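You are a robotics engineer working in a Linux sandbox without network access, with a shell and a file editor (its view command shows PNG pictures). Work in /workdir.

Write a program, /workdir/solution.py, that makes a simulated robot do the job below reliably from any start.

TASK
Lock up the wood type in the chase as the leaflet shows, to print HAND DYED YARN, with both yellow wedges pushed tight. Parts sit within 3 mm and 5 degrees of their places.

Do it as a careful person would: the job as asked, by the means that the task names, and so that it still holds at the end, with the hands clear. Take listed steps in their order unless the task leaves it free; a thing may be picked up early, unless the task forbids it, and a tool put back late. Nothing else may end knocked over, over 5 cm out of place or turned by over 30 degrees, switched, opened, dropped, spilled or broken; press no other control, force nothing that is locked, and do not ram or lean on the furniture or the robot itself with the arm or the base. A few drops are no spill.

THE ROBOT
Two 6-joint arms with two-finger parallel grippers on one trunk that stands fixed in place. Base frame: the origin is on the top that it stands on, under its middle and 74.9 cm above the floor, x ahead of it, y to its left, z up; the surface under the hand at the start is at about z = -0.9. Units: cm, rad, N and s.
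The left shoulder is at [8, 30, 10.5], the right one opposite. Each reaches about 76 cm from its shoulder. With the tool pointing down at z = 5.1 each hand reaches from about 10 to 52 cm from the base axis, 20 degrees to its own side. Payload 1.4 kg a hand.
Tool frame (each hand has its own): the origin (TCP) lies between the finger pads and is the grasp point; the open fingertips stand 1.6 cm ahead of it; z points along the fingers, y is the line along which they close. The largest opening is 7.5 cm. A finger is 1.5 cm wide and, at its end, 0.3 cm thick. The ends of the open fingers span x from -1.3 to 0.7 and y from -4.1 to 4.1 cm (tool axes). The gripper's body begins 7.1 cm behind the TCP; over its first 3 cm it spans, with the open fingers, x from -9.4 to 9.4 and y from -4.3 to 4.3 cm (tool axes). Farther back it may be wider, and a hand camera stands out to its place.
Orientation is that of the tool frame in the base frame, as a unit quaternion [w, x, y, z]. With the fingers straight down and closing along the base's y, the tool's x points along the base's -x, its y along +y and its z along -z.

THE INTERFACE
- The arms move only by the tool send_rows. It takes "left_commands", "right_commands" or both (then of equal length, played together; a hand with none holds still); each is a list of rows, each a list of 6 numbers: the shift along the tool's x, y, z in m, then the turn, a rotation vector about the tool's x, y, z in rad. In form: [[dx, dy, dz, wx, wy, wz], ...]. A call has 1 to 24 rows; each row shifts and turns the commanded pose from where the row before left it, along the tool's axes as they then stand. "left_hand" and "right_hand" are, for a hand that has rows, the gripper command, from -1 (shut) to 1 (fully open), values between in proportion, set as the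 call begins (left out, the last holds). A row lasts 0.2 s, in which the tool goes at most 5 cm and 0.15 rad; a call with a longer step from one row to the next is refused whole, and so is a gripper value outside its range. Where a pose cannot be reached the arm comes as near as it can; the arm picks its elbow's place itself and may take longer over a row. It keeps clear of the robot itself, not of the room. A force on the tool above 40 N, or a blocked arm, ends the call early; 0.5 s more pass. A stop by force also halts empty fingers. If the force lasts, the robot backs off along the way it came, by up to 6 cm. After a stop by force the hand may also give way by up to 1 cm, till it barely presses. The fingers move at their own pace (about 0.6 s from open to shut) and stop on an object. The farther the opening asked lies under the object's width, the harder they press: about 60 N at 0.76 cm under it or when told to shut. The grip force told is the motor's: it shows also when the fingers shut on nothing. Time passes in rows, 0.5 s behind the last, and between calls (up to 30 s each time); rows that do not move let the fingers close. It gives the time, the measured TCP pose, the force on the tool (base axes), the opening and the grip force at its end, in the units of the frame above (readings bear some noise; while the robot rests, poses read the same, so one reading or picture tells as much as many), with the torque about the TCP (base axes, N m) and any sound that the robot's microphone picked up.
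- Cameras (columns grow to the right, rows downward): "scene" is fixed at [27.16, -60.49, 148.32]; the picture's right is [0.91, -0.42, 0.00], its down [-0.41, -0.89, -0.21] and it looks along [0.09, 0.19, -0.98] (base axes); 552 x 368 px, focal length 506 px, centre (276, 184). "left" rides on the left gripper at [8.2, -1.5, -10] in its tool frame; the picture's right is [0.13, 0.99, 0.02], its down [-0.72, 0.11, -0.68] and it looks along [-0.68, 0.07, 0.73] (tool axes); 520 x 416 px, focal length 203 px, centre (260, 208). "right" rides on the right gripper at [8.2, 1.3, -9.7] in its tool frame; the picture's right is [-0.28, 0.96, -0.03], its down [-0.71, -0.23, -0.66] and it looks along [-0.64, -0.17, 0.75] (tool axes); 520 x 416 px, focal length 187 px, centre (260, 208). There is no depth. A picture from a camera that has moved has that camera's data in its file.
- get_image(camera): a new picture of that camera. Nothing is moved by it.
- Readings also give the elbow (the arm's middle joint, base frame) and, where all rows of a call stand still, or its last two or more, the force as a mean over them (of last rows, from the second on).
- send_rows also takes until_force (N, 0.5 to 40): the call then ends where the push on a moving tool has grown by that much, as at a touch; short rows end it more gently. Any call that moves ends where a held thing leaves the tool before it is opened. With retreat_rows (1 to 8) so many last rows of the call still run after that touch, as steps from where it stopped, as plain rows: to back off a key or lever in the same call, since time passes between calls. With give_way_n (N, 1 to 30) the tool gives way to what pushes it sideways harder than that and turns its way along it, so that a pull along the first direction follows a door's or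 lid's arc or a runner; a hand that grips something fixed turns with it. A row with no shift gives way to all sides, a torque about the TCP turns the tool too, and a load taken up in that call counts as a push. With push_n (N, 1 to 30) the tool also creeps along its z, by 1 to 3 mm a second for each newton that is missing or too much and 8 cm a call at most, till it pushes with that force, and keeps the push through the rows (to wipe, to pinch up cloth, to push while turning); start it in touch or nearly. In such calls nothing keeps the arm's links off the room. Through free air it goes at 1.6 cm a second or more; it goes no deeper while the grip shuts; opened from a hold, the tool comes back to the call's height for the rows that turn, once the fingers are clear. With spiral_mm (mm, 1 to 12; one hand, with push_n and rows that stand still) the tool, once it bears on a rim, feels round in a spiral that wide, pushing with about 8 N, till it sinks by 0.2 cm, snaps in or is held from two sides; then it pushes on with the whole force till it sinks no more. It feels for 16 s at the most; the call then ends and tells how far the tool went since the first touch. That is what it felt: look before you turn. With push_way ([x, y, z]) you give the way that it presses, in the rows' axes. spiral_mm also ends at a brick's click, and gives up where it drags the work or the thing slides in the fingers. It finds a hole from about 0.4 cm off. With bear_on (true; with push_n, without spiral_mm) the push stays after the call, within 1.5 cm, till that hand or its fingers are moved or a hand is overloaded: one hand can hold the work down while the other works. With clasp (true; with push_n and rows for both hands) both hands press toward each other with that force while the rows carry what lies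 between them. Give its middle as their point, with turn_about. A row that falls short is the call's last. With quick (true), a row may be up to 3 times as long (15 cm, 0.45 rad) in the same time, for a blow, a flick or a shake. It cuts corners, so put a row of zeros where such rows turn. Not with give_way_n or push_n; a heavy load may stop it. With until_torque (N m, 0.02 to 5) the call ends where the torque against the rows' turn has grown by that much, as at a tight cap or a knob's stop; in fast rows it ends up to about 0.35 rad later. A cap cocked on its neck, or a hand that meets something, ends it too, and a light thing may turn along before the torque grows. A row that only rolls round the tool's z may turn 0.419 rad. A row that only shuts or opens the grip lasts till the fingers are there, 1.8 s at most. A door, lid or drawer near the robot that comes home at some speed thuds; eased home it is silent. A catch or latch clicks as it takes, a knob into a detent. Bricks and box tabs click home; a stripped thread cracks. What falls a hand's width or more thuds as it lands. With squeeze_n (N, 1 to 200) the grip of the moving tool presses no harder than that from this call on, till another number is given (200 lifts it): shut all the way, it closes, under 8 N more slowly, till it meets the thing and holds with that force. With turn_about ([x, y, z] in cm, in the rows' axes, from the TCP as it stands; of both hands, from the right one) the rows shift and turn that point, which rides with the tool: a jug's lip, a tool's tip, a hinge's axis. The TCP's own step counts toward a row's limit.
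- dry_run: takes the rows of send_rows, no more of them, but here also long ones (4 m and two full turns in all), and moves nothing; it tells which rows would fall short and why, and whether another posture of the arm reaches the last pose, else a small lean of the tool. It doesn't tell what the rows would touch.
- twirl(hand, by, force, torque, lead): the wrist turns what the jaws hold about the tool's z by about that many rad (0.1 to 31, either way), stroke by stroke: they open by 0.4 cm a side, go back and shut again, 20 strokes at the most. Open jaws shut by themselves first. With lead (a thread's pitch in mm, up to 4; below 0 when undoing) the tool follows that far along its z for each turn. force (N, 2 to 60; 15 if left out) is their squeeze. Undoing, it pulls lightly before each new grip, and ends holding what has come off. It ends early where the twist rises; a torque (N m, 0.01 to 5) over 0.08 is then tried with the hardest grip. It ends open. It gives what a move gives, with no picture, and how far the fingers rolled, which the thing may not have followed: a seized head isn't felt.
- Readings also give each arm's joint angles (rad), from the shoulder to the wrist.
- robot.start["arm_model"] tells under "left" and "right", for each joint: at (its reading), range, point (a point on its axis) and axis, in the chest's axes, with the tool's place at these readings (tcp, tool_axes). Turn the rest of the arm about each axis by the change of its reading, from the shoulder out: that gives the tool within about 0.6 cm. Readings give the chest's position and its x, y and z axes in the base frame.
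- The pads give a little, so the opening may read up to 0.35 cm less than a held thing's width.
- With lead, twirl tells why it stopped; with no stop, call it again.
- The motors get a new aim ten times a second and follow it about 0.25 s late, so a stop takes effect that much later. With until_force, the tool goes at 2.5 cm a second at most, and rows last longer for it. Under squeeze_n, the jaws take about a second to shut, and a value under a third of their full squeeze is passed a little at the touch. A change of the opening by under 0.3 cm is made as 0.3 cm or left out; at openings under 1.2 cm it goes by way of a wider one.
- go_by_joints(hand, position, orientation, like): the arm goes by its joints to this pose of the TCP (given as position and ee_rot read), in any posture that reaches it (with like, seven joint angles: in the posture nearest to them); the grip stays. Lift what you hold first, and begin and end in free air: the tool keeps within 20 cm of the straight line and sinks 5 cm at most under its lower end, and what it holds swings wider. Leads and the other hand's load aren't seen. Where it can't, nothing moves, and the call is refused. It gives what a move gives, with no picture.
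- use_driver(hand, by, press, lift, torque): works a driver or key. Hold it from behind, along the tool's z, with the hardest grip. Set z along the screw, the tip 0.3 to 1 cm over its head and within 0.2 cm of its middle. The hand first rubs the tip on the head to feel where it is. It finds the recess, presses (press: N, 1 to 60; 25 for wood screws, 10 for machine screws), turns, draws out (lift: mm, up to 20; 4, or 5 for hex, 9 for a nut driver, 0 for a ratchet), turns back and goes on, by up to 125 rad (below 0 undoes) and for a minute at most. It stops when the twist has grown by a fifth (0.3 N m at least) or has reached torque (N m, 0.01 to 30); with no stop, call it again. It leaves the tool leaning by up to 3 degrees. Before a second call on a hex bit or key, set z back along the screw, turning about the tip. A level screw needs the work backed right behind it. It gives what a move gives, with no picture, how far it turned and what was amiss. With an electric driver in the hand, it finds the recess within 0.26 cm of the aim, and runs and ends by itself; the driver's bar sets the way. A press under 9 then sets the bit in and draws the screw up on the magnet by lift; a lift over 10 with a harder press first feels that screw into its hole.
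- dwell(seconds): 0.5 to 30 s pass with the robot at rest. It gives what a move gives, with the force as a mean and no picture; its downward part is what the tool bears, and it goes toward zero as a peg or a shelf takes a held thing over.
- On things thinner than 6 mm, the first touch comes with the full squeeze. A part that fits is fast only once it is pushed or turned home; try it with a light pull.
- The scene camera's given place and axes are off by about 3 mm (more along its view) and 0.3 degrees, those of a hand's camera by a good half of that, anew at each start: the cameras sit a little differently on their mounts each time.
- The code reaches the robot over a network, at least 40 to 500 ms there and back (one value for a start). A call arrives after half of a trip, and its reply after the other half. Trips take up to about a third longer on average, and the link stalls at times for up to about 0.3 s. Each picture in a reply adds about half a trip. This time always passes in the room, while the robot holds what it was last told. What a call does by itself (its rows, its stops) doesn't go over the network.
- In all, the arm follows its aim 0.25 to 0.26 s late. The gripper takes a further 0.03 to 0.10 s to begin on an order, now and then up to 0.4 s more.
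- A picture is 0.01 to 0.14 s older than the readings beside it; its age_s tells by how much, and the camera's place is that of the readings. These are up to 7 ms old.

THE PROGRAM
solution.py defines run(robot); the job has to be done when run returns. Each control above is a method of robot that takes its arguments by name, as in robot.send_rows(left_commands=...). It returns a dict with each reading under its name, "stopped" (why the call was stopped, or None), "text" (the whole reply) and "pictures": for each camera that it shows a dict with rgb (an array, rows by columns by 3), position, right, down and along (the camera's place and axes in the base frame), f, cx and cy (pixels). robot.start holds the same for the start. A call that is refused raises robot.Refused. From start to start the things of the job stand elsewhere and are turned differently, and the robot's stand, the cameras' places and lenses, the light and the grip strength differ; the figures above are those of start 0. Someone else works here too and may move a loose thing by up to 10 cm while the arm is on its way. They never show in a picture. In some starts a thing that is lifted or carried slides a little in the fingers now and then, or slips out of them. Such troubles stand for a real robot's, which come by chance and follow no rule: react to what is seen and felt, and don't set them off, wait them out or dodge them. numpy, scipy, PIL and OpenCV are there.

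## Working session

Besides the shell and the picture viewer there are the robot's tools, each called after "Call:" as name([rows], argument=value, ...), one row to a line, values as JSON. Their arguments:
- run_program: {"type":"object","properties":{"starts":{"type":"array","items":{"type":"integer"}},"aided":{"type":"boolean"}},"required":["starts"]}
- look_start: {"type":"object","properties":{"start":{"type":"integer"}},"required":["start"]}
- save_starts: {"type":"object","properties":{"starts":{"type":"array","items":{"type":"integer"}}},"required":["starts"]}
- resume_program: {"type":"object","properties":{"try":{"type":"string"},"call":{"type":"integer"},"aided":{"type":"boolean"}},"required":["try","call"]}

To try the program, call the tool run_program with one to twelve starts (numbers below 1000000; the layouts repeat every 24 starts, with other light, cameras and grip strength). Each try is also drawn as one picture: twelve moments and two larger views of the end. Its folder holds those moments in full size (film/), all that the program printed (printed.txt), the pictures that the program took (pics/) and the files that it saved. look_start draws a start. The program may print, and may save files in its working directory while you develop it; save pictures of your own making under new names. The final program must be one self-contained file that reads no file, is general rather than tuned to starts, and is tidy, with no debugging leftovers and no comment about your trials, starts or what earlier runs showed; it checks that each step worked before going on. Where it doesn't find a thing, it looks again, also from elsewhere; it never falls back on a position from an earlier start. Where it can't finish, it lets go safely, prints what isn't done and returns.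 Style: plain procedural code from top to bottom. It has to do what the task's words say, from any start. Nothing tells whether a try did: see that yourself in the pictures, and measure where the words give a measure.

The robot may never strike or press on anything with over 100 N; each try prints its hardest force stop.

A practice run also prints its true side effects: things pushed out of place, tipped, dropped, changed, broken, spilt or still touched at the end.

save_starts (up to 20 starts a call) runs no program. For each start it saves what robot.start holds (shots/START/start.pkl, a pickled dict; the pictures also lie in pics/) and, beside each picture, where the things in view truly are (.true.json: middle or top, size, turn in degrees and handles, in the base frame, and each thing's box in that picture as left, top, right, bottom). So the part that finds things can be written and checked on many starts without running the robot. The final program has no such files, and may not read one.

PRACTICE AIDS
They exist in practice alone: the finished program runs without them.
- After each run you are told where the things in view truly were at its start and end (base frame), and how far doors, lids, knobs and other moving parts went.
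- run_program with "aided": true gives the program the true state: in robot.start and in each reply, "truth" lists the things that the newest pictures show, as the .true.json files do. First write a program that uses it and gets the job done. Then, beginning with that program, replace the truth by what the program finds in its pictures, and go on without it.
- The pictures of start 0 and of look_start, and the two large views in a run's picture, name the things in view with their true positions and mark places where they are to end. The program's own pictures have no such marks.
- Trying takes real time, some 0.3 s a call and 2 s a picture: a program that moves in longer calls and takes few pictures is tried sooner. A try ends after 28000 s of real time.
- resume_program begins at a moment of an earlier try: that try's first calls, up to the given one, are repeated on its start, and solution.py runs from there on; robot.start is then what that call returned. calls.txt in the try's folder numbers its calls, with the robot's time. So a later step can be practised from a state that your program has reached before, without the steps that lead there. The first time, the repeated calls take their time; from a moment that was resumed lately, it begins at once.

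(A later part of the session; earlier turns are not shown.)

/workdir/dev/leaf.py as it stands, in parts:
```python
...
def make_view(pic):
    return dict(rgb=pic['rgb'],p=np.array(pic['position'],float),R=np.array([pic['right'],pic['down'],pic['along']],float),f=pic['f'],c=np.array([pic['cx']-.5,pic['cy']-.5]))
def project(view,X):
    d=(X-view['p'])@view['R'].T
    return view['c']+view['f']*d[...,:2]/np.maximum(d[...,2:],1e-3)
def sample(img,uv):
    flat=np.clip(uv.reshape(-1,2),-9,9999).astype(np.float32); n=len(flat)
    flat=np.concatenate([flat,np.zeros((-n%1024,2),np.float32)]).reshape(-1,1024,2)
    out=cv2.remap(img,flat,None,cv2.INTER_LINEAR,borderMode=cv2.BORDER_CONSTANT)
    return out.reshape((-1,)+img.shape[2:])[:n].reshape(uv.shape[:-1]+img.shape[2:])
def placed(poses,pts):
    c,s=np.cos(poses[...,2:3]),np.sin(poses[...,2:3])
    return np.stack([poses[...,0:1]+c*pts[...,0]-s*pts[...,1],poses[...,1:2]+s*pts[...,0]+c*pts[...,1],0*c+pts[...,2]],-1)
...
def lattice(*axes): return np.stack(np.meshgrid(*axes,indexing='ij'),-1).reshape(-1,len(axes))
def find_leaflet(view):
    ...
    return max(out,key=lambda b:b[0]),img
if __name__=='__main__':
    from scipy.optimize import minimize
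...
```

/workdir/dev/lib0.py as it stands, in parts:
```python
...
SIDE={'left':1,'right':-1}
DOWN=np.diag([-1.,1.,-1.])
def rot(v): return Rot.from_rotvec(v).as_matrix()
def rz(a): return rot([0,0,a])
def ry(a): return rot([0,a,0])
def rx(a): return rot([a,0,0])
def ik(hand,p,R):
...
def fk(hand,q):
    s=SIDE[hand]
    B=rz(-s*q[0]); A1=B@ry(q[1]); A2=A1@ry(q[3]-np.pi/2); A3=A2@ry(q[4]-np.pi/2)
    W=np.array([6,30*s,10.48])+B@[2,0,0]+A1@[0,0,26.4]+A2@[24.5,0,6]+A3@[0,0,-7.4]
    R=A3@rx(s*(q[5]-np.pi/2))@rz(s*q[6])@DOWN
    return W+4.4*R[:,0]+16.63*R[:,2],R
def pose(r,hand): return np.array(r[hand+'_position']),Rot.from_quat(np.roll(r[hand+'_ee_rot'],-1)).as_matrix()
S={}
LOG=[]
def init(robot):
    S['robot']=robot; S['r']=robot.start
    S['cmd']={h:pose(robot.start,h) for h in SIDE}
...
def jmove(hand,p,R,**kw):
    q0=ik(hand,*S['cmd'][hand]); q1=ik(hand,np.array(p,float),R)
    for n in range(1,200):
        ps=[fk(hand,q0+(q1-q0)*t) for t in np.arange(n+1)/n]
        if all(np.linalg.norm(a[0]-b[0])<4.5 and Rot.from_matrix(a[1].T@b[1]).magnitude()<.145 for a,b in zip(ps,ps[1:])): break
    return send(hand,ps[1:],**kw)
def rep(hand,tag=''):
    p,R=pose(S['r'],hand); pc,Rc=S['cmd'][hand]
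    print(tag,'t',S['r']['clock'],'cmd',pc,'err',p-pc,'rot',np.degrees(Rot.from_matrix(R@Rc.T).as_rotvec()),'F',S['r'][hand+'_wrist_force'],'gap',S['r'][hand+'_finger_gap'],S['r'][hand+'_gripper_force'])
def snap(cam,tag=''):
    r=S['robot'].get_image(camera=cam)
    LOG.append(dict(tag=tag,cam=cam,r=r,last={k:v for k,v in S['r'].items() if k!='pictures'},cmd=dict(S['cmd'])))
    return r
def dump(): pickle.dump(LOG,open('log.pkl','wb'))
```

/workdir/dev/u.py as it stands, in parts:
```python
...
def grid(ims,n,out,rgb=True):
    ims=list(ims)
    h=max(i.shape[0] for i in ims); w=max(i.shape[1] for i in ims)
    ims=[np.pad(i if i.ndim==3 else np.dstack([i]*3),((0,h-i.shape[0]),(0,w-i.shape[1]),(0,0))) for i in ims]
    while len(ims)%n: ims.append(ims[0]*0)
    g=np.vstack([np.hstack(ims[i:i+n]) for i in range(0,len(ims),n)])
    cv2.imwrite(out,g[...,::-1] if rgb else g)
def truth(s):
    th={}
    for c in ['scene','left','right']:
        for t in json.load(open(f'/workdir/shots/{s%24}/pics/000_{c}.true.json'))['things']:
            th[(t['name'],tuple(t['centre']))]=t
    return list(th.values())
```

```bash
cd /workdir; cat > dev/e4.py <<'E'
LO=np.array([-2.58,-1.53,0,.3,-1.53,.04,-2.05]); HI=np.array([3.01,2.05,0,3.05,1.53,3.1,2.05])
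def body(hand,q,gap=7.5):
    s=SIDE[hand]
    B=rz(-s*q[0]); A1=B@ry(q[1]); A2=A1@ry(q[3]-np.pi/2); A3=A2@ry(q[4]-np.pi/2)
    sh=np.array([6,30*s,10.48])+B@[2,0,0]; el=sh+A1@[0,0,26.4]; j4=el+A2@[24.5,0,6]; W=j4+A3@[0,0,-7.4]
    p,R=fk(hand,q); g=gap/2
    tool=np.array([(x,k*y,z,r) for k in(1,-1) for x,y,z,r in[(0,g,1.4,.3),(-3,g+.5,-2.3,.6),(-9,g+1,-6.2,1.2),(0,g+1,-6.2,1.2)]]+[(-4.4,0,-11,3),(8.8,-1.6*s,-10.4,2)])
    pts=[(*(p+R@t[:3]),t[3]) for t in tool]+[(*W,3.2),(*(W+A3@[7,0,0]),3.8),(*j4,4),(*el,5)]+[(*(el+A2@[t,0,6]),3.5) for t in(5,11,17)]
    return np.array(pts)
def clear(hand,q):
    b=body(hand,q); x,y,a=S['leaf']
    l=(b[:,:3]-[x,y,-.5])@rz(a)
    d=np.max([abs(l[:,0])-23,-l[:,1]*.866+l[:,2]*.5,l[:,1]-17],0)-b[:,3]
    d2=np.hypot(b[:,0],b[:,1])-np.where(b[:,2]<14,7,3)-b[:,3]
    d3=(np.hypot(b[:,0]-6,b[:,1]-30*SIDE[hand])-7-b[:,3])[:11]
    return min(d.min()-2.5,d2.min()-1,d3.min(),(b[:,2]-b[:,3]).min()-4.3)
def good(hand,q): return q is not None and np.all(q>=LO) and np.all(q<=HI) and clear(hand,q)>0
def free(hand,q):
    q0=ik(hand,*S['cmd'][hand]); c0=min(0,clear(hand,q0))
    return good(hand,q) and all(clear(hand,q0+(q-q0)*t)>=c0 for t in np.linspace(0,1,25))
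def run(robot):
    init(robot); rng=np.random.default_rng(int(robot.start['pictures']['left']['f']*10))
    (sc,S['leaf']),_=find_leaflet(make_view(robot.start['pictures']['scene']))
    T=robot.start['truth']; c=np.array(T[0]['centre']); h='left' if c[1]>0 else 'right'; b=np.array([6,30*SIDE[h],0])
    LOG.append(dict(tag='start',start=robot.start,leaf=S['leaf']))
    o='left' if h=='right' else 'right'
    po=S['cmd'][o][0]
    n=0
    for k in range(5000):
        t=np.array(T[0 if rng.random()<.3 else rng.integers(len(T))]['centre'])+np.r_[rng.normal(0,4,2),0]
        az=np.arctan2(*(t-b)[[1,0]]); d=np.hypot(*(t-b)[:2])
        tilt=rng.uniform(-.1,.35)+max(0,d-45)/35
        p=t+rz(az)@[2-max(0,d-55),0,0]; p[2]=rng.uniform(6.5,10) if rng.random()<.6 else rng.uniform(10,22)
        R=rz(az)@ry(-tilt)@rx(rng.normal(0,.12))@rz(rng.uniform(-1.9,1.9)*(d<50))@DOWN
        q=ik(h,p,R)
        if np.hypot(*(p-po)[:2])<25 or p[1]*SIDE[o]>12 or not free(h,q): continue
        jmove(h,p,R)
        if S['r']['stopped']: break
        S['r']=robot.dwell(seconds=.5); snap(h,'v'); n+=1
        if n>=36: break
    dump()
E
(cat dev/lib0.py; sed -n '3,/^if __name__/p' dev/leaf.py | grep -v '^if __name__'; cat dev/e4.py) > solution.py
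```

```text
(no output)
```

Call:
run_program(starts=[24,5,17,36], aided=true)

```text
start 24: the program ran to its end; ended at 161 s after 108 calls; force stops 0; side effects: none; picture: runs/008_start24/film.png
truly, at the start (base frame, cm): iron chase middle [44.9, -22.7, 0.0], turned -31.0 degrees; letter n block middle [66.8, -18.4, 0.3], turned -104.0 degrees; letter a block middle [42.6, -3.5, 0.3], turned 3.0 degrees; letter h block middle [35.4, -7.1, 0.3], turned 16.0 degrees; furniture strip middle [57.6, -28.7, 0.0], turned 60.0 degrees; letter d block middle [31.1, -36.2, 0.3], turned -168.0 degrees; letter e block middle [63.8, -51.5, 0.3], turned 160.0 degrees; letter y block middle [34.2, 0.5, 0.3], turned -32.0 degrees; letter d block middle [13.4, 2.3, 0.3], turned 54.0 degrees; furniture strip middle [36.1, -44.9, 0.0], turned 42.0 degrees; letter n block middle [10.6, -15.4, 0.3], turned 86.0 degrees; letter r block middle [20.5, -38.3, 0.3], turned 10.0 degrees; letter y block middle [76.2, -25.7, 0.3], turned -38.0 degrees; dark taper stick middle [63.6, -33.3, 0.0], turned 54.0 degrees; red taper stick middle [77.7, -38.7, 0.0], turned 51.0 degrees; wedge quoin middle [23.8, -26.3, 0.2], turned 176.0 degrees
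truly, at the end (base frame, cm): iron chase middle [44.9, -22.7, 0.0], turned -31.0 degrees; letter n block middle [66.8, -18.4, 0.3], turned -104.0 degrees; letter a block middle [42.6, -3.5, 0.3], turned 3.0 degrees; letter h block middle [35.4, -7.1, 0.3], turned 16.0 degrees; furniture strip middle [57.6, -28.7, 0.0], turned 60.0 degrees; letter d block middle [31.1, -36.2, 0.3], turned -168.0 degrees; letter e block middle [63.8, -51.5, 0.3], turned 160.0 degrees; letter y block middle [34.2, 0.5, 0.3], turned -32.0 degrees; letter d block middle [13.4, 2.3, 0.3], turned 54.0 degrees; furniture strip middle [36.1, -44.9, 0.0], turned 42.0 degrees; letter n block middle [10.6, -15.4, 0.3], turned 86.0 degrees; letter r block middle [20.5, -38.3, 0.3], turned 10.0 degrees; letter y block middle [76.2, -25.7, 0.3], turned -38.0 degrees; dark taper stick middle [63.6, -33.3, 0.0], turned 54.0 degrees; red taper stick middle [77.7, -38.7, 0.0], turned 51.0 degrees; wedge quoin middle [23.8, -26.3, 0.2], turned 176.0 degrees

start 5: the program ran to its end; ended at 145 s after 108 calls; force stops 0; side effects: none; picture: runs/008_start5/film.png
truly, at the start (base frame, cm): iron chase middle [41.0, -18.7, 0.1], turned -47.0 degrees; letter d block middle [46.5, -2.7, 0.4], turned -48.0 degrees; letter n block middle [37.1, 10.6, 0.4], turned -148.0 degrees; letter a block middle [63.0, -35.8, 0.4], turned -165.0 degrees; letter h block middle [65.1, -54.7, 0.4], turned 98.0 degrees; furniture strip middle [51.0, -42.0, 0.1], turned -121.0 degrees; letter d block middle [9.0, -9.0, 0.4], turned -161.0 degrees; letter e block middle [-2.6, -10.8, 0.4], turned 145.0 degrees; letter y block middle [37.5, 2.3, 0.4], turned 128.0 degrees; letter d block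 middle [64.6, -28.7, 0.4], turned 109.0 degrees; furniture strip middle [43.4, -40.2, 0.1], turned -104.0 degrees; letter n block middle [25.5, -37.4, 0.4], turned -165.0 degrees; letter r block middle [15.5, -20.9, 0.4], turned 33.0 degrees; letter a block middle [22.2, -12.3, 0.4], turned 24.0 degrees; letter y block middle [31.7, -5.7, 0.4], turned -26.0 degrees; dark taper stick middle [28.2, -27.8, 0.1], turned -41.0 degrees
truly, at the end (base frame, cm): iron chase middle [41.0, -18.7, 0.1], turned -47.0 degrees; letter d block middle [46.5, -2.7, 0.4], turned -48.0 degrees; letter n block middle [37.1, 10.6, 0.4], turned -148.0 degrees; letter a block middle [63.0, -35.8, 0.4], turned -165.0 degrees; letter h block middle [65.1, -54.7, 0.4], turned 98.0 degrees; furniture strip middle [51.0, -42.0, 0.1], turned -121.0 degrees; letter d block middle [9.0, -9.0, 0.4], turned -161.0 degrees; letter e block middle [-2.6, -10.8, 0.4], turned 145.0 degrees; letter y block middle [37.5, 2.3, 0.4], turned 128.0 degrees; letter d block middle [64.6, -28.7, 0.4], turned 109.0 degrees; furniture strip middle [43.4, -40.2, 0.1], turned -104.0 degrees; letter n block middle [25.5, -37.4, 0.4], turned -165.0 degrees; letter a block middle [22.2, -12.3, 0.4], turned 24.0 degrees; letter y block middle [31.7, -5.7, 0.4], turned -26.0 degrees; dark taper stick middle [28.2, -27.8, 0.1], turned -41.0 degrees; red taper stick middle [38.6, -53.1, 0.1], turned -20.0 degrees

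start 17: the program ran to its end; ended at 189 s after 108 calls; force stops 0; side effects: none; picture: runs/008_start17/film.png
truly, at the start (base frame, cm): iron chase middle [48.1, -26.0, 0.0], turned -49.0 degrees; letter d block middle [56.8, -37.2, 0.3], turned -75.0 degrees; letter n block middle [68.1, -61.5, 0.3], turned -95.0 degrees; letter a block middle [34.2, -39.2, 0.3], turned -18.0 degrees; letter h block middle [66.9, -28.5, 0.3], turned -47.0 degrees; furniture strip middle [72.6, -38.9, 0.1], turned 115.0 degrees; letter d block middle [20.4, -29.3, 0.3], turned 36.0 degrees; letter e block middle [12.4, -16.1, 0.3], turned -112.0 degrees; letter y block middle [45.8, 11.9, 0.3], turned -15.0 degrees; letter d block middle [19.0, -11.0, 0.3], turned 145.0 degrees; furniture strip middle [42.7, -49.3, 0.1], turned -46.0 degrees; letter n block middle [27.6, -15.9, 0.3], turned 125.0 degrees; letter r block middle [33.4, -12.5, 0.3], turned 161.0 degrees; letter a block middle [25.4, -7.9, 0.3], turned 131.0 degrees; letter y block middle [44.2, -5.5, 0.3], turned -163.0 degrees; dark taper stick middle [46.2, -68.5, 0.1], turned 54.0 degrees
truly, at the end (base frame, cm): iron chase middle [48.1, -26.0, 0.0], turned -49.0 degrees; letter d block middle [56.8, -37.2, 0.3], turned -75.0 degrees; letter n block middle [68.1, -61.5, 0.3], turned -95.0 degrees; letter a block middle [34.2, -39.2, 0.3], turned -18.0 degrees; letter h block middle [66.9, -28.5, 0.3], turned -47.0 degrees; furniture strip middle [72.6, -38.9, 0.1], turned 115.0 degrees; letter d block middle [20.4, -29.3, 0.3], turned 36.0 degrees; letter e block middle [12.4, -16.1, 0.3], turned -112.0 degrees; letter y block middle [45.8, 11.9, 0.3], turned -15.0 degrees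; letter d block middle [19.0, -11.0, 0.3], turned 145.0 degrees; furniture strip middle [42.7, -49.3, 0.1], turned -46.0 degrees; letter n block middle [27.6, -15.9, 0.3], turned 125.0 degrees; letter r block middle [33.4, -12.5, 0.3], turned 161.0 degrees; letter a block middle [25.4, -7.9, 0.3], turned 131.0 degrees; letter y block middle [44.2, -5.5, 0.3], turned -163.0 degrees; dark taper stick middle [46.2, -68.5, 0.1], turned 54.0 degrees

start 36: the program ran to its end; ended at 0 s after 0 calls; force stops 0; side effects: none; picture: runs/008_start36/film.png
truly, at the start (base frame, cm): iron chase middle [44.6, 26.6, 0.8], turned -140.0 degrees; letter d block middle [67.0, 53.6, 1.1], turned 159.0 degrees; letter n block middle [60.0, 64.4, 1.1], turned -147.0 degrees; letter a block middle [32.7, 15.9, 1.1], turned -56.0 degrees; letter h block middle [48.7, 3.8, 1.1], turned -20.0 degrees; furniture strip middle [68.6, 34.2, 0.8], turned 49.0 degrees; letter d block middle [25.2, 25.6, 1.1], turned 81.0 degrees; letter e block middle [13.1, 11.0, 1.1], turned 132.0 degrees; letter y block middle [18.8, -7.8, 1.1], turned 161.0 degrees; letter d block middle [51.8, 47.8, 1.1], turned 156.0 degrees; furniture strip middle [64.8, 20.3, 0.8], turned -138.0 degrees; letter n block middle [36.5, -0.4, 1.1], turned 60.0 degrees; letter r block middle [18.3, 23.5, 1.1], turned -60.0 degrees; letter a block middle [31.4, 36.5, 1.1], turned -20.0 degrees; letter y block middle [25.4, 4.2, 1.1], turned 75.0 degrees; dark taper stick middle [62.8, 41.5, 0.8], turned -128.0 degrees
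truly, at the end (base frame, cm): iron chase middle [44.6, 26.6, 0.8], turned -140.0 degrees; letter d block middle [67.0, 53.6, 1.1], turned 159.0 degrees; letter n block middle [60.0, 64.4, 1.1], turned -147.0 degrees; letter a block middle [32.7, 15.9, 1.1], turned -56.0 degrees; letter h block middle [48.7, 3.8, 1.1], turned -20.0 degrees; furniture strip middle [68.6, 34.2, 0.8], turned 49.0 degrees; letter d block middle [25.2, 25.6, 1.1], turned 81.0 degrees; letter e block middle [13.1, 11.0, 1.1], turned 132.0 degrees; letter y block middle [18.8, -7.8, 1.1], turned 161.0 degrees; letter d block middle [51.8, 47.8, 1.1], turned 156.0 degrees; furniture strip middle [64.8, 20.3, 0.8], turned -138.0 degrees; letter n block middle [36.5, -0.4, 1.1], turned 60.0 degrees; letter r block middle [18.3, 23.5, 1.1], turned -60.0 degrees; letter a block middle [31.4, 36.5, 1.1], turned -20.0 degrees; letter y block middle [25.4, 4.2, 1.1], turned 75.0 degrees; dark taper stick middle [62.8, 41.5, 0.8], turned -128.0 degrees
```

```bash
cd /workdir; python3 - <<'E'
import sys; sys.path.insert(0,'/workdir/dev')
from u import *
from lib0 import *
ims=[]
for s in (24,5,17):
    L=pickle.load(open(f'runs/008_start{s}/log.pkl','rb'))[1:]
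    I=[l['r']['pictures'][l['cam']]['rgb'][::-1,::-1] for l in L]
    o=np.argsort([-(i[200:].min(2)>235).mean() for i in I])
    ims+=[I[o[k]] for k in ((0,2,20) if s!=5 else (0,3,7))]
    E=[];D=[];Q=[]; qp=None
    for l in L:
        qc=ik('right',*l['cmd']['right']); q=np.array(l['last']['right_joint angles'])
        if qp is not None: E.append(q-qc); D.append(np.sign(qc-qp))
        qp=qc
    E=np.degrees(E);D=np.array(D)
    for j in (0,1,3,4,5,6):
        A=np.c_[np.ones(len(E)),D[:,j]]; c=np.linalg.lstsq(A,E[:,j],rcond=None)[0]; print(s,j,c,'res %.2f'%np.std(E[:,j]-A@c),end=' | ')
    print()
grid(ims,3,'v/a.png')
E
```

```text
24 0 [-0.03 -0.21] res 0.16 | 24 1 [-0.   -0.84] res 0.30 | 24 3 [ 0.28 -0.52] res 0.51 | 24 4 [-0.22 -0.59] res 0.30 | 24 5 [ 0.02 -0.51] res 0.19 | 24 6 [-0.02 -0.47] res 0.18 | 
5 0 [-0.09 -0.14] res 0.20 | 5 1 [-0.1  -0.61] res 0.36 | 5 3 [ 0.11 -0.46] res 0.49 | 5 4 [ 0.12 -0.38] res 0.39 | 5 5 [ 0.03 -0.47] res 0.19 | 5 6 [-0.08 -0.36] res 0.22 | 
17 0 [ 0.07 -0.15] res 0.17 | 17 1 [-0.  -0.8] res 0.36 | 17 3 [ 0.14 -0.62] res 0.60 | 17 4 [ 0.  -0.4] res 0.42 | 17 5 [-0.04 -0.44] res 0.15 | 17 6 [-0.01 -0.46] res 0.25 | 
```

View /workdir/v/a.png

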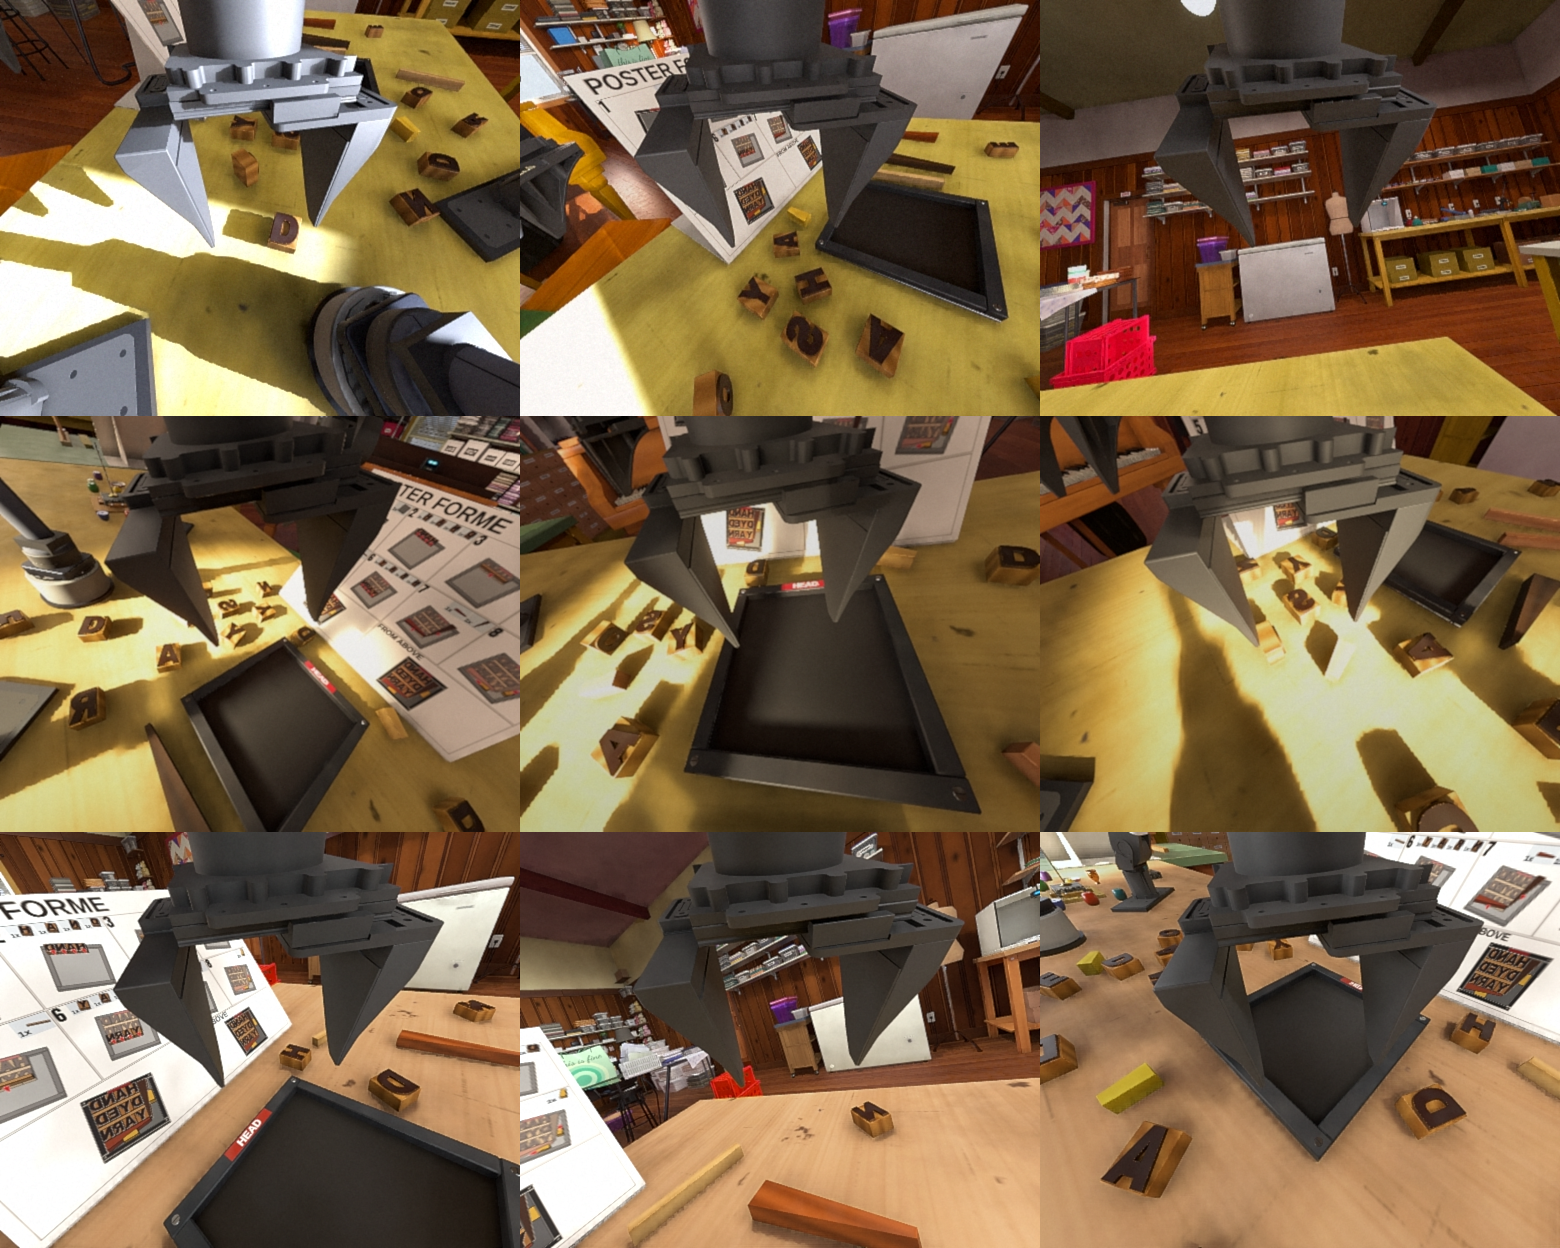

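```bash
cd /workdir
cat > dev/fit0.py <<'E'
import sys,time; sys.path.insert(0,'/workdir/dev')
from u import *
from lib0 import *
from leaf import make_view,project,sample,placed,lattice
WIDTH=dict(A=3.56,D=3.37,E=2.97,H=3.315,N=3.215,R=2.92,Y=3.77)
def nrm(cs):
    a=np.array(cs[0],float); lo,hi=a.min(0),a.max(0)
    return [(np.array(c,float)-(lo+hi)/2)/((hi-lo)/2)*[1,-1] for c in cs]
G=dict(A=[[(-1,-1),(-.43,-1),(-.35,-.74),(.35,-.74),(.43,-1),(1,-1),(.33,1),(-.33,1)],[(-.18,-.29),(.18,-.29),(0,.38)]],
 N=[[(-1,1),(-.41,1),(-.41,.08),(.42,1),(1,1),(1,-1),(.41,-1),(.41,-.08),(-.42,-1),(-1,-1)]],
 H=[[(-1,1),(-.33,1),(-.33,.27),(.33,.27),(.33,1),(1,1),(1,-1),(.33,-1),(.33,-.25),(-.33,-.25),(-.33,-1),(-1,-1)]],
 D=nrm([[(1478,123),(1478,309),(1400,309),(1370,298),(1348,272),(1337,235),(1337,197),(1348,160),(1370,134),(1400,123)],[(1429,169),(1429,263),(1402,261),(1389,243),(1386,216),(1389,189),(1402,171)]]),
 Y=nrm([[(573,546),(621,546),(650.5,600),(680,546),(728,546),(674,655),(674,731),(627,731),(627,655)]]),
 E=nrm([[(992,492),(1118,492),(1118,680),(992,680),(992,635),(1069,635),(1069,607),(1006,607),(1006,563),(1069,563),(1069,536),(992,536)]]),
 R=nrm([[(1450,532),(1450,704),(1412,704),(1412,645),(1400,645),(1374,704),(1332,704),(1360,633),(1341,612),(1334,585),(1340,557),(1356,539),(1378,532)],[(1377,574),(1410,574),(1410,602),(1377,602)]]))
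GLY={k:[np.array(c,float)*[WIDTH[k]/2-.13,2.0] for c in v] for k,v in G.items()}
try: GLY=pickle.load(open('/workdir/dev/gly.pkl','rb'))
except FileNotFoundError: pass
def area(c): return np.sum(c[:,0]*np.roll(c[:,1],-1)-c[:,1]*np.roll(c[:,0],-1))
def rect(w,h,y=0): return np.array([[-w,-h],[w,-h],[w,h],[-w,h]])/2+[0,y]
def walk(c,step,hole=False,end=.12):
    if (area(c)<0)!=hole: c=c[::-1]
    P=[];N=[]
    for a,b in zip(c,np.roll(c,-1,0)):
        l=np.linalg.norm(b-a); n=max(1,int(round((l-2*end)/step))); t=(b-a)/l
        for u in .5+((np.arange(n)+.5)/n-.5)*max(0,1-2*end/l): P.append(a+(b-a)*u); N.append([t[1],-t[0],0])
    return np.c_[P,np.zeros(len(P))],np.array(N)
def model(kind):
    # points, outward normals, z when facing, z when not facing
    if kind in GLY:
        w=[walk(c,.25,i>0) for i,c in enumerate(GLY[kind])]; P=np.vstack([a[0] for a in w]); N=np.vstack([a[1] for a in w])
        return P,N,np.full(len(P),2.31),np.full(len(P),2.31)
    if kind=='chase':
        P,N=walk(rect(20.4,21.98),.4); P2,N2=walk(rect(6.8,1.26,10.15),.3,True)
        return np.vstack([P,P2]),np.vstack([N,N2]),np.r_[np.zeros(len(P)),np.full(len(P2),1.69)],np.full(len(P)+len(P2),1.68)
def kind_of(t): return t['name'][7].upper() if 'letter' in t['name'] else dict(i='chase',f='strip',d='dark',r='red',w='wedge')[t['name'][0]]
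def grip_mask(view,Rt,pt,gap):
    m=np.ones(view['rgb'].shape[:2],np.uint8); g=gap/2
    parts=[[(x,k*(g+y),z) for x,y,z in[(.5,0,1.7),(-.6,0,1.7),(.5,.3,1.7),(.9,0,-5.6),(.9,2.6,-5.6),(-5,0,-5.6),(-5,2.6,-5.6)]] for k in(1,-1)]
    parts+=[[(x,k*(g+y),z) for x,y,z in[(-2.6,0,-1.6),(-9.6,0,-5.6),(.9,0,-5.6),(.9,2.6,-5.6),(.9,2.6,-7.2),(-9.6,2.6,-7.2)]] for k in(1,-1)]
    parts+=[[(x,y,z) for x in(-9.6,.5) for y in(-6.5,6.5) for z in(-6.3,-9.5)],[(x,y,z) for x in(-1.4,) for y in(-3,3) for z in(-9,-11)]]
    for P in parts:
        cv2.fillConvexPoly(m,cv2.convexHull(project(view,np.array(P)@Rt.T+pt).astype(np.int32)),0)
    return cv2.erode(m,np.ones((9,9)))
def moved(view,d):
    v=dict(view); v['p']=view['p']+d[:3]; v['R']=view['R']@rot(d[3:]).T; return v
def world_pts(view,t,s,pose=None):
    P,N,zf,zb=t['model']; pose=t['pose'] if pose is None else pose
    X=placed(pose,P*s); Nw=N@rz(pose[2]).T
    X[:,2]=t['z']+s*np.where(((view['p']-X)*Nw).sum(1)>0,zf,zb)
    return X,Nw
def hidden(view,X,others,s):
    h=np.zeros(len(X),bool)
    for o in others:
        if o['kind']=='chase': continue
        R=rz(o['pose'][2]); c=np.r_[o['pose'][:2],o['z']+o['size'][2]/2]
        a=(X-c)@R; d=(view['p']-X)@R+1e-9; e=np.array(o['size'])/2+.15
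        t1=(-e-a)/d; t2=(e-a)/d
        h|=np.maximum(np.minimum(t1,t2).max(1),0)<np.maximum(t1,t2).min(1)
    return h
def edges(view,X,Nw,reach,ok):
    uv=project(view,X); tg=project(view,X+np.cross([0,0,1],Nw)*.01)-uv; o=(project(view,X+Nw*.01)-uv)*100
    tg/=np.linalg.norm(tg,axis=1)[:,None]+1e-9; n=tg[:,::-1]*[1,-1]; k=(n*o).sum(1); n*=np.sign(k)[:,None]; k=abs(k)
    r=np.clip(reach*k,1.5,14); u=np.arange(-16,16.1,.5)
    v=sample(view['img'],uv[:,None]+n[:,None]*u[:,None])
    g=(v[:,2:,0]-v[:,:-2,0]); u=u[1:-1]; win=abs(u)<=r[:,None]
    ok=ok&((v[:,1:-1,1]>.99)|~win).all(1)&(k>2.5)
    pk=np.zeros_like(win); pk[:,1:-1]=(g[:,1:-1]>=g[:,2:])&(g[:,1:-1]>g[:,:-2])
    sc=np.where(pk&win,g/(v[:,1:-1,0]+.05)*np.exp(-.5*(u/r[:,None])**2),0); i=np.clip(sc.argmax(1),1,len(u)-2); a=np.arange(len(X))
    ok&=sc[a,i]>.05
    off=u[i]+.25*(g[a,i-1]-g[a,i+1])/np.minimum(g[a,i-1]-2*g[a,i]+g[a,i+1],-1e-9)
    return ok,uv+n*off[:,None],n,k
def prep(l):
    h=l['cam']; view=make_view(l['r']['pictures'][h]); pt,Rt=pose(l['last'],h)
    m=grip_mask(view,Rt,pt,l['last'][h+'_finger_gap']).astype(np.float32)
    view['img']=np.dstack([cv2.GaussianBlur(view['rgb'][...,:2].astype(np.float32)@np.float32([.7,.3])/255,(0,0),.7),m]); return view
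def fit(view,T,s):
    d=np.zeros(6); sig=np.array([1,1,1,.05,.05,.05]); start={}
    for j,t in enumerate(T):
        if t['model'] is None: continue
        X,Nw=world_pts(view,t,s); vis=(sample(view['img'],project(view,X))[:,1]>.99)&~hidden(view,X,[o for o in T if o is not t],s)
        dist=np.linalg.norm(X.mean(0)-view['p'])
        if vis.mean()<(.2 if j==0 else .6) or (j and view['f']*(view['p'][2]-2)/dist**2<2.5): continue
        X,Nw=X[vis][::2],Nw[vis][::2]; c=np.r_[t['pose'][:2],0]; e=.5 if j==0 else .22
        pts=np.stack([X+Nw*e-c,X-Nw*e-c],1).reshape(-1,3)
        poses=lattice(np.arange(-3,3.1,.2),np.arange(-3,3.1,.2),[-.05,0,.05])+c
        v=sample(view['img'],project(view,placed(poses,pts))).reshape(len(poses),-1,2,2)
        sc=((v[...,1].min(-1)>.99)*np.clip((v[...,0,0]-v[...,1,0])/(v[...,0,0]+v[...,1,0]+.05)/.25,-1,1)).mean(1)
        if sc.max()>.55: start[j]=poses[sc.argmax()]+[0,0,t['pose'][2]]
    if not start: return None
    for it,reach in enumerate((.5,.4,.25,.15,.1)):
        v=moved(view,d); M=[]
        for j in start:
            t=T[j]; X,Nw=world_pts(v,t,s)
            ok,uv,n,k=edges(v,*(world_pts(v,t,s,start[j]) if it==0 else (X,Nw)),reach*(2 if j==0 else 1),~hidden(v,X,[o for o in T if o is not t],s))
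            M.append((X[ok],uv[ok],n[ok],np.full(ok.sum(),j),np.where(ok)[0],k[ok]))
        X,uv,n,J,I,K=[np.concatenate(a) for a in zip(*M)]
        if len(X)<30: return None
        f=lambda d:((project(moved(view,d),X)-uv)*n).sum(1)
        for k in range(6):
            r=f(d); A=np.stack([(f(d+e*1e-5)-r)/1e-5 for e in np.eye(6)],1)
            w=1/(1+(r/max(.7,1.5*np.median(abs(r))))**2)
            H=A.T@(A*w[:,None])+np.diag(sig**-2); d=d-np.linalg.solve(H,A.T@(w*r)+d/sig**2)
    return dict(d=d,H=H,r=f(d),X=X,uv=uv,J=J,I=I,K=K,n=n,view=moved(view,d))
def things(layout,L=()):
    T={(t['name'],tuple(t['centre'])):t for t in truth(layout)}
    for l in L:
        for t in l['r'].get('truth',[]): T.setdefault((t['name'],tuple(t['centre'])),t)
    T=list(T.values()); s=sum(T[0]['size'][:2])/42.38
    z=np.mean([T[0]['foot_top_z'][0],T[0]['foot_top_z'][1]-1.735*s,T[0]['centre'][2]-.867*s,T[1]['foot_top_z'][1]-2.31*s,T[1]['centre'][2]-1.155*s])
    return [dict(kind=kind_of(t),pose=np.r_[t['centre'][:2],np.radians(t['yaw'])],z=z,size=t['size'],model=model(kind_of(t))) for t in T],s
RUNS=[('008_start24',0),('008_start5',5),('008_start17',17),('005_start13',13),('004_start3',3)]
if __name__=='__main__':
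  out={};ims=[]
  for run,lay in RUNS:
    L=[l for l in pickle.load(open(f'runs/{run}/log.pkl','rb')) if l.get('cam') in SIDE]; T,s=things(lay,L); out[run]=[]
    for i,l in enumerate(L):
        view=prep(l); F=fit(view,T,s)
        if F is None: continue
        F.update(i=i,q=np.array(l['last'][l['cam']+'_joint angles']),qc=ik(l['cam'],*l['cmd'][l['cam']]),tool=pose(l['last'],l['cam']),nom=(view['p'],view['R']),T=T,s=s,qp=np.array(L[max(i-1,0)]['last'][l['cam']+'_joint angles'])); out[run].append(F)
        if run=='008_start17' and i<14: print(i,F['d'][:3],np.degrees(F['d'][3:]),'n',len(F['r']),'res %.2f'%np.median(abs(F['r'])),np.sqrt(np.diag(np.linalg.inv(F['H'])))*[1,1,1,57,57,57])
        if i in(3,11) and len(ims)<4:
            im=cv2.resize((view['rgb']*(.5+.5*view['img'][...,1:])).astype(np.uint8),None,fx=1.6,fy=1.6)
            for u in project(F['view'],F['X']): cv2.circle(im,tuple(((u+.5)*1.6).astype(int)),1,(0,255,0),-1)
            ims.append(im[::-1,::-1])
        del F['view']['img']
  pickle.dump(out,open('dev/fits.pkl','wb')); grid(ims,2,'v/a.png')
E
time python3 dev/fit0.py
```

```text
0 [-0.42 -0.1   0.32] [-1.46 -0.33  2.12] n 214 res 0.54 [0.06 0.03 0.06 0.08 0.23 0.07]
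1 [-0.75  0.24  0.24] [-0.69 -1.91  2.52] n 284 res 0.36 [0.04 0.1  0.05 0.3  0.12 0.06]
2 [-0.74  0.69 -0.06] [-2.28 -0.71  2.34] n 242 res 0.26 [0.05 0.07 0.04 0.17 0.11 0.07]
4 [-0.59  0.    0.09] [-2.27 -0.96  2.  ] n 270 res 0.24 [0.05 0.17 0.06 0.32 0.13 0.17]
5 [0.43 0.04 0.67] [-1.67 -1.06  2.31] n 352 res 0.33 [0.05 0.05 0.03 0.15 0.09 0.05]
6 [-0.42 -0.07  0.26] [-1.6  -0.96  2.48] n 279 res 0.21 [0.03 0.05 0.02 0.1  0.09 0.05]
7 [-0.82  0.58 -0.02] [-2.22 -0.58  2.48] n 222 res 0.36 [0.1  0.09 0.04 0.23 0.22 0.1 ]
10 [-0.42 -0.25  0.44] [-2.08  1.72  1.23] n 68 res 0.20 [0.47 0.5  0.74 1.28 1.03 0.99]
11 [-0.47 -0.44  0.46] [-1.51 -0.96  1.89] n 277 res 0.30 [0.04 0.07 0.09 0.16 0.15 0.09]
12 [-1.    0.36  0.03] [-1.89 -0.79  2.65] n 188 res 0.24 [0.08 0.1  0.05 0.25 0.19 0.13]
13 [-1.25  0.71  0.04] [-2.64 -2.9   2.4 ] n 195 res 0.33 [0.09 0.12 0.09 0.39 0.25 0.07]
real	0m9.692s
user	0m9.594s
sys	0m0.580s
```

View /workdir/v/a.png

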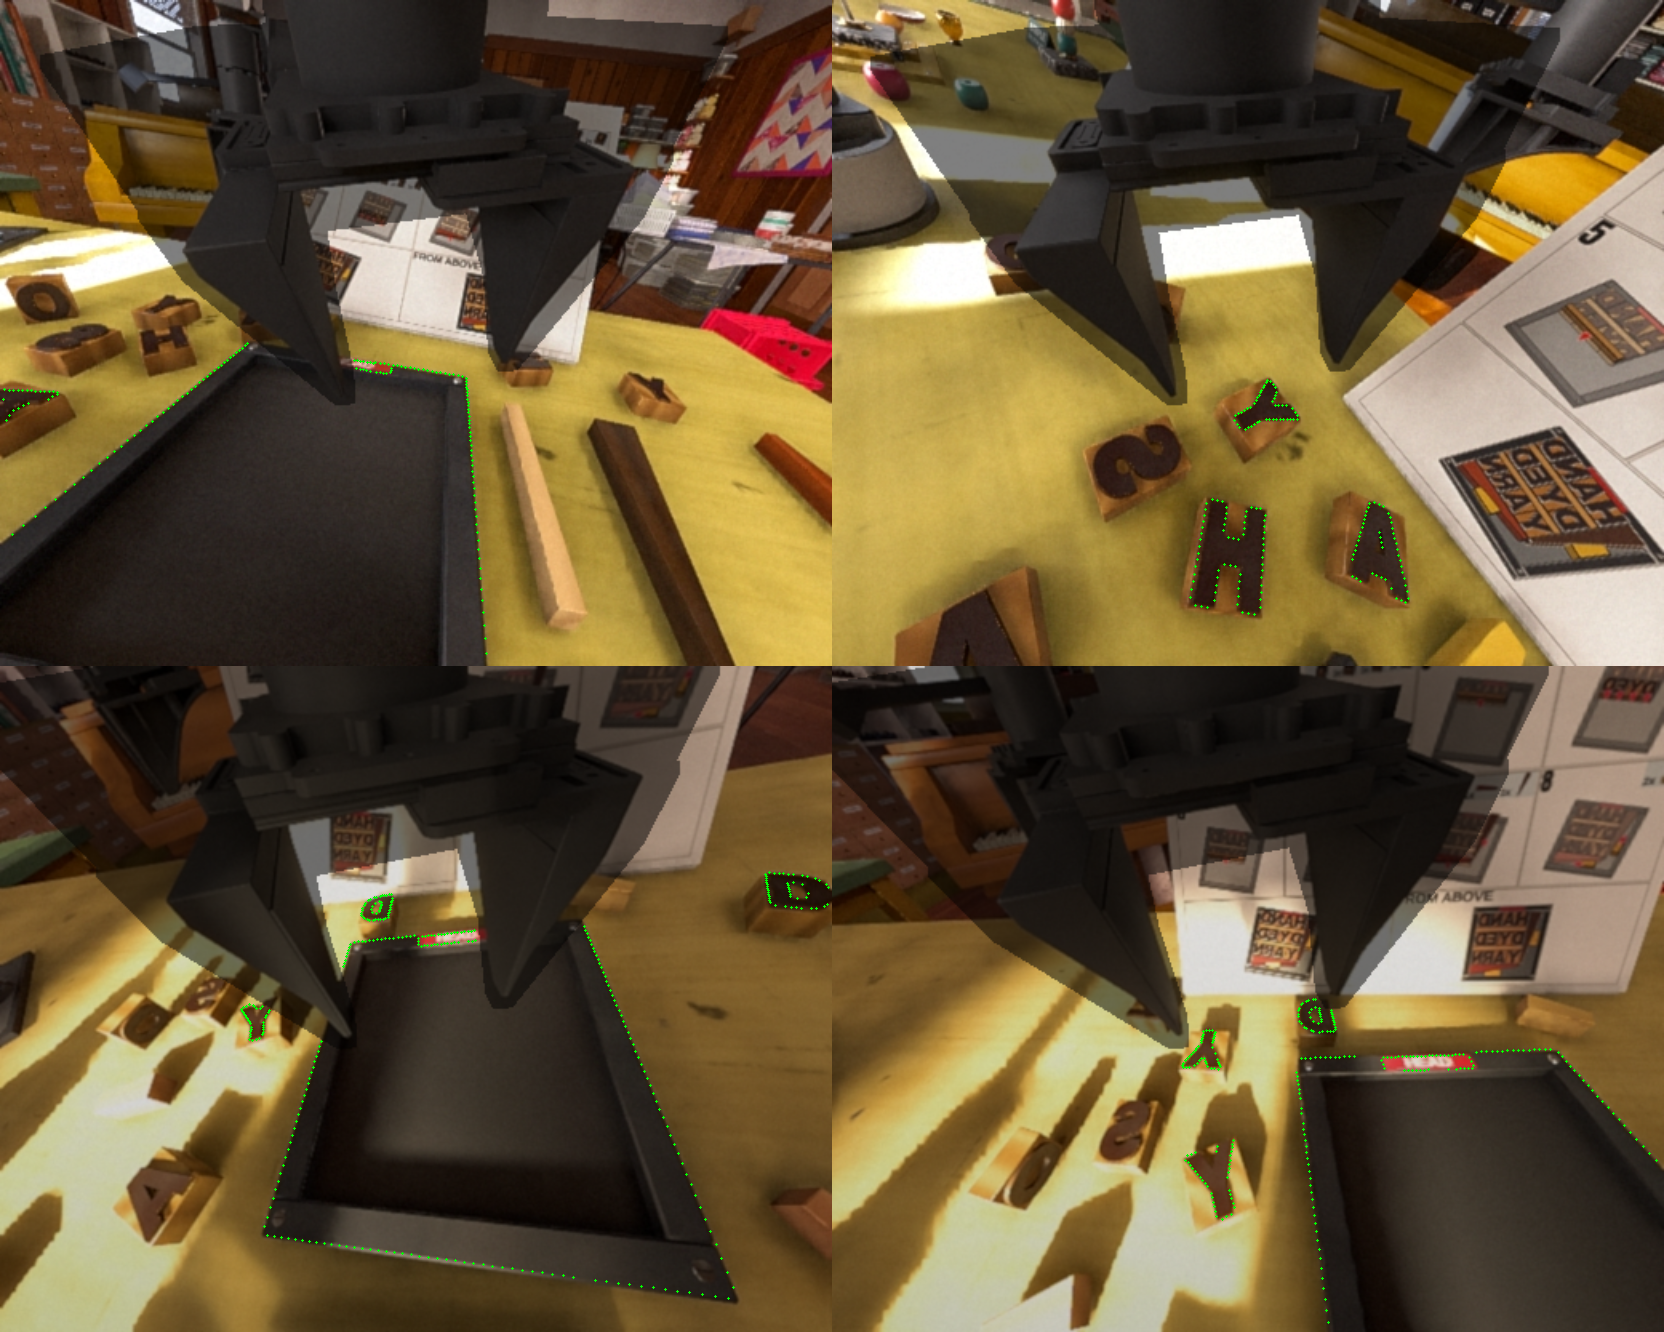

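```bash
cd /workdir; cat > dev/err.py <<'E'
import sys; sys.path.insert(0,'/workdir/dev')
from fit0 import *
from scipy.optimize import minimize
F=pickle.load(open('dev/fits.pkl','rb'))
def chain(q,s=-1):
    B=rz(-s*q[0]); A1=B@ry(q[1]); A2=A1@ry(q[3]-np.pi/2); A3=A2@ry(q[4]-np.pi/2); A4=A3@rx(s*(q[5]-np.pi/2))
    b=np.array([6,30*s,10.48]); sh=b+B@[2,0,0]; el=sh+A1@[0,0,26.4]; j4=el+A2@[24.5,0,6]; W=j4+A3@[0,0,-7.4]
    pts=np.array([b,sh,el,j4,W,W]); ax=np.array([[0,0,-s],B[:,1],B[:,1],B[:,1],s*A3[:,0],s*A4[:,2]])
    com=[((sh+el)/2,1.4,1),((el+j4)/2,1.0,2),(W+A3@[4,0,1],.45,3),(W-A4[:,2]*5,1.0,4)]
    tau=np.array([sum(np.cross(c-pts[j],[0,0,-m*.098])@ax[j] for c,m,k in com if k>=j) for j in range(6)])
    return pts,ax,tau
def blocks(f):
    pts,ax,tau=chain(f['q']); p=f['nom'][0]; q=f['q'][[0,1,3,4,5,6]]
    J=np.vstack([np.cross(ax,p-pts).T,ax.T])/57.3; Rt=f['tool'][1]; Z=np.zeros((3,3)); I=np.eye(3)
    dq=(f['q']-f['qp'])[[0,1,3,4,5,6]]
    return dict(off=J,sag=J[:,1:5]*tau[1:5]/[6,4,1,1],back=J*np.sign(dq),gsign=J[:,1:5]*np.tanh(tau[1:5]/.1),gain=J*(q-[0,.5,1.3,1.3,1.57,0]),sin=np.hstack([J*np.sin(q),J*np.cos(q)]),sin2=np.hstack([J*np.sin(2*q),J*np.cos(2*q)]),mp=np.vstack([Rt,Z]),mr=np.vstack([Z,Rt])/57.3,bp=np.vstack([I,Z]),br=np.vstack([np.cross(I,p-pts[0]).T,I])[:,:2]/57.3),J
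D=[]
for run in list(F)[:4]:
    fs=[f for f in F[run] if np.median(abs(f['r']))<.5 and len(f['r'])>100]
    Bs=[blocks(f) for f in fs]; pr=np.diag(np.array([1,1,1,.05,.05,.05])**-2.)
    C=[np.linalg.inv(f['H']-pr*.99) for f in fs]; y=np.concatenate([c@f['H']@f['d'] for c,f in zip(C,fs)])
    D.append((run,{k:np.vstack([b[0][k] for b in Bs]) for k in Bs[0][0]},[b[1] for b in Bs],C,y))
keys=list(D[0][1])
from scipy.linalg import block_diag
def cov(h,B,Js,C):
    e=np.exp(h); N=block_diag(*[J@np.diag(e[-7:-1]**2)@J.T+c*e[-1]**2 for J,c in zip(Js,C)])
    return sum(e[i]**2*B[k]@B[k].T for i,k in enumerate(keys))+N
def nll(h):
    t=0
    for run,B,Js,C,y in D:
        K=cov(h,B,Js,C); t+=y@np.linalg.solve(K,y)/2+np.linalg.slogdet(K)[1]/2
    return t
r=minimize(nll,np.log([.5]*len(keys)+[.2]*6+[1]),method='L-BFGS-B',bounds=[(-5,2)]*(len(keys)+7)); e=np.exp(r.x)
print(dict(zip(keys,e.round(2).tolist())),e[-7:])
for run,B,Js,C,y in D:
    a=np.linalg.solve(cov(r.x,B,Js,C),y); print(run,len(Js))
    for i,k in enumerate(keys):
        if e[i]>.04: print('  ',k,e[i]**2*B[k].T@a)
E
export OMP_NUM_THREADS=1; time python3 dev/err.py
```

```text
{'off': 1.07, 'sag': 0.01, 'back': 0.08, 'gsign': 0.01, 'gain': 0.01, 'sin': 0.01, 'sin2': 0.06, 'mp': 0.26, 'mr': 0.34, 'bp': 0.52, 'br': 0.41} [0.06 0.29 0.01 0.4  0.12 0.01 4.64]
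008_start24 28
   off [-0.06  0.37 -0.04 -2.34 -0.58 -0.41]
   back [-0.09 -0.    0.05 -0.1  -0.09 -0.03]
   sin2 [-0.02  0.02 -0.02  0.02  0.01 -0.03  0.03 -0.    0.01  0.04  0.    0.02]
   mp [ 0.15 -0.17 -0.43]
   mr [ 0.07 -0.22  0.03]
   bp [-1.07 -0.06 -0.15]
   br [-0.25 -0.52]
008_start5 27
   off [-0.29  0.23  0.23 -1.44 -1.81 -0.78]
   back [-0.09  0.02  0.01 -0.09 -0.07  0.08]
   sin2 [-0.01 -0.01 -0.01  0.    0.01 -0.01 -0.02 -0.    0.01  0.01  0.01  0.02]
   mp [ 0.23  0.34 -0.27]
   mr [ 0.68  0.05 -0.2 ]
   bp [-0.43 -0.32  0.13]
   br [-0.46 -0.42]
008_start17 30
   off [ 0.37 -0.19 -0.   -0.08  1.64 -1.92]
   back [-0.08 -0.02 -0.02 -0.02 -0.05 -0.04]
   sin2 [-0.03  0.01  0.01  0.01  0.   -0.02  0.   -0.01 -0.    0.01 -0.   -0.01]
   mp [ 0.29 -0.02 -0.2 ]
   mr [ 0.35 -0.2  -0.17]
   bp [-0.09  0.35  0.06]
   br [ 0.2  -0.11]
005_start13 19
   off [ 0.22 -0.12 -0.77 -2.    0.23 -1.05]
   back [-0.11 -0.    0.03 -0.03 -0.07 -0.07]
   sin2 [ 0.05 -0.01 -0.02  0.01 -0.   -0.06 -0.08 -0.01  0.    0.01 -0.   -0.09]
   mp [0.1  0.15 0.07]
   mr [ 0.28 -0.15 -0.16]
   bp [-1.16 -0.11  0.04]
   br [0.53 0.08]
real	0m6.492s
user	0m5.922s
sys	0m0.520s
```

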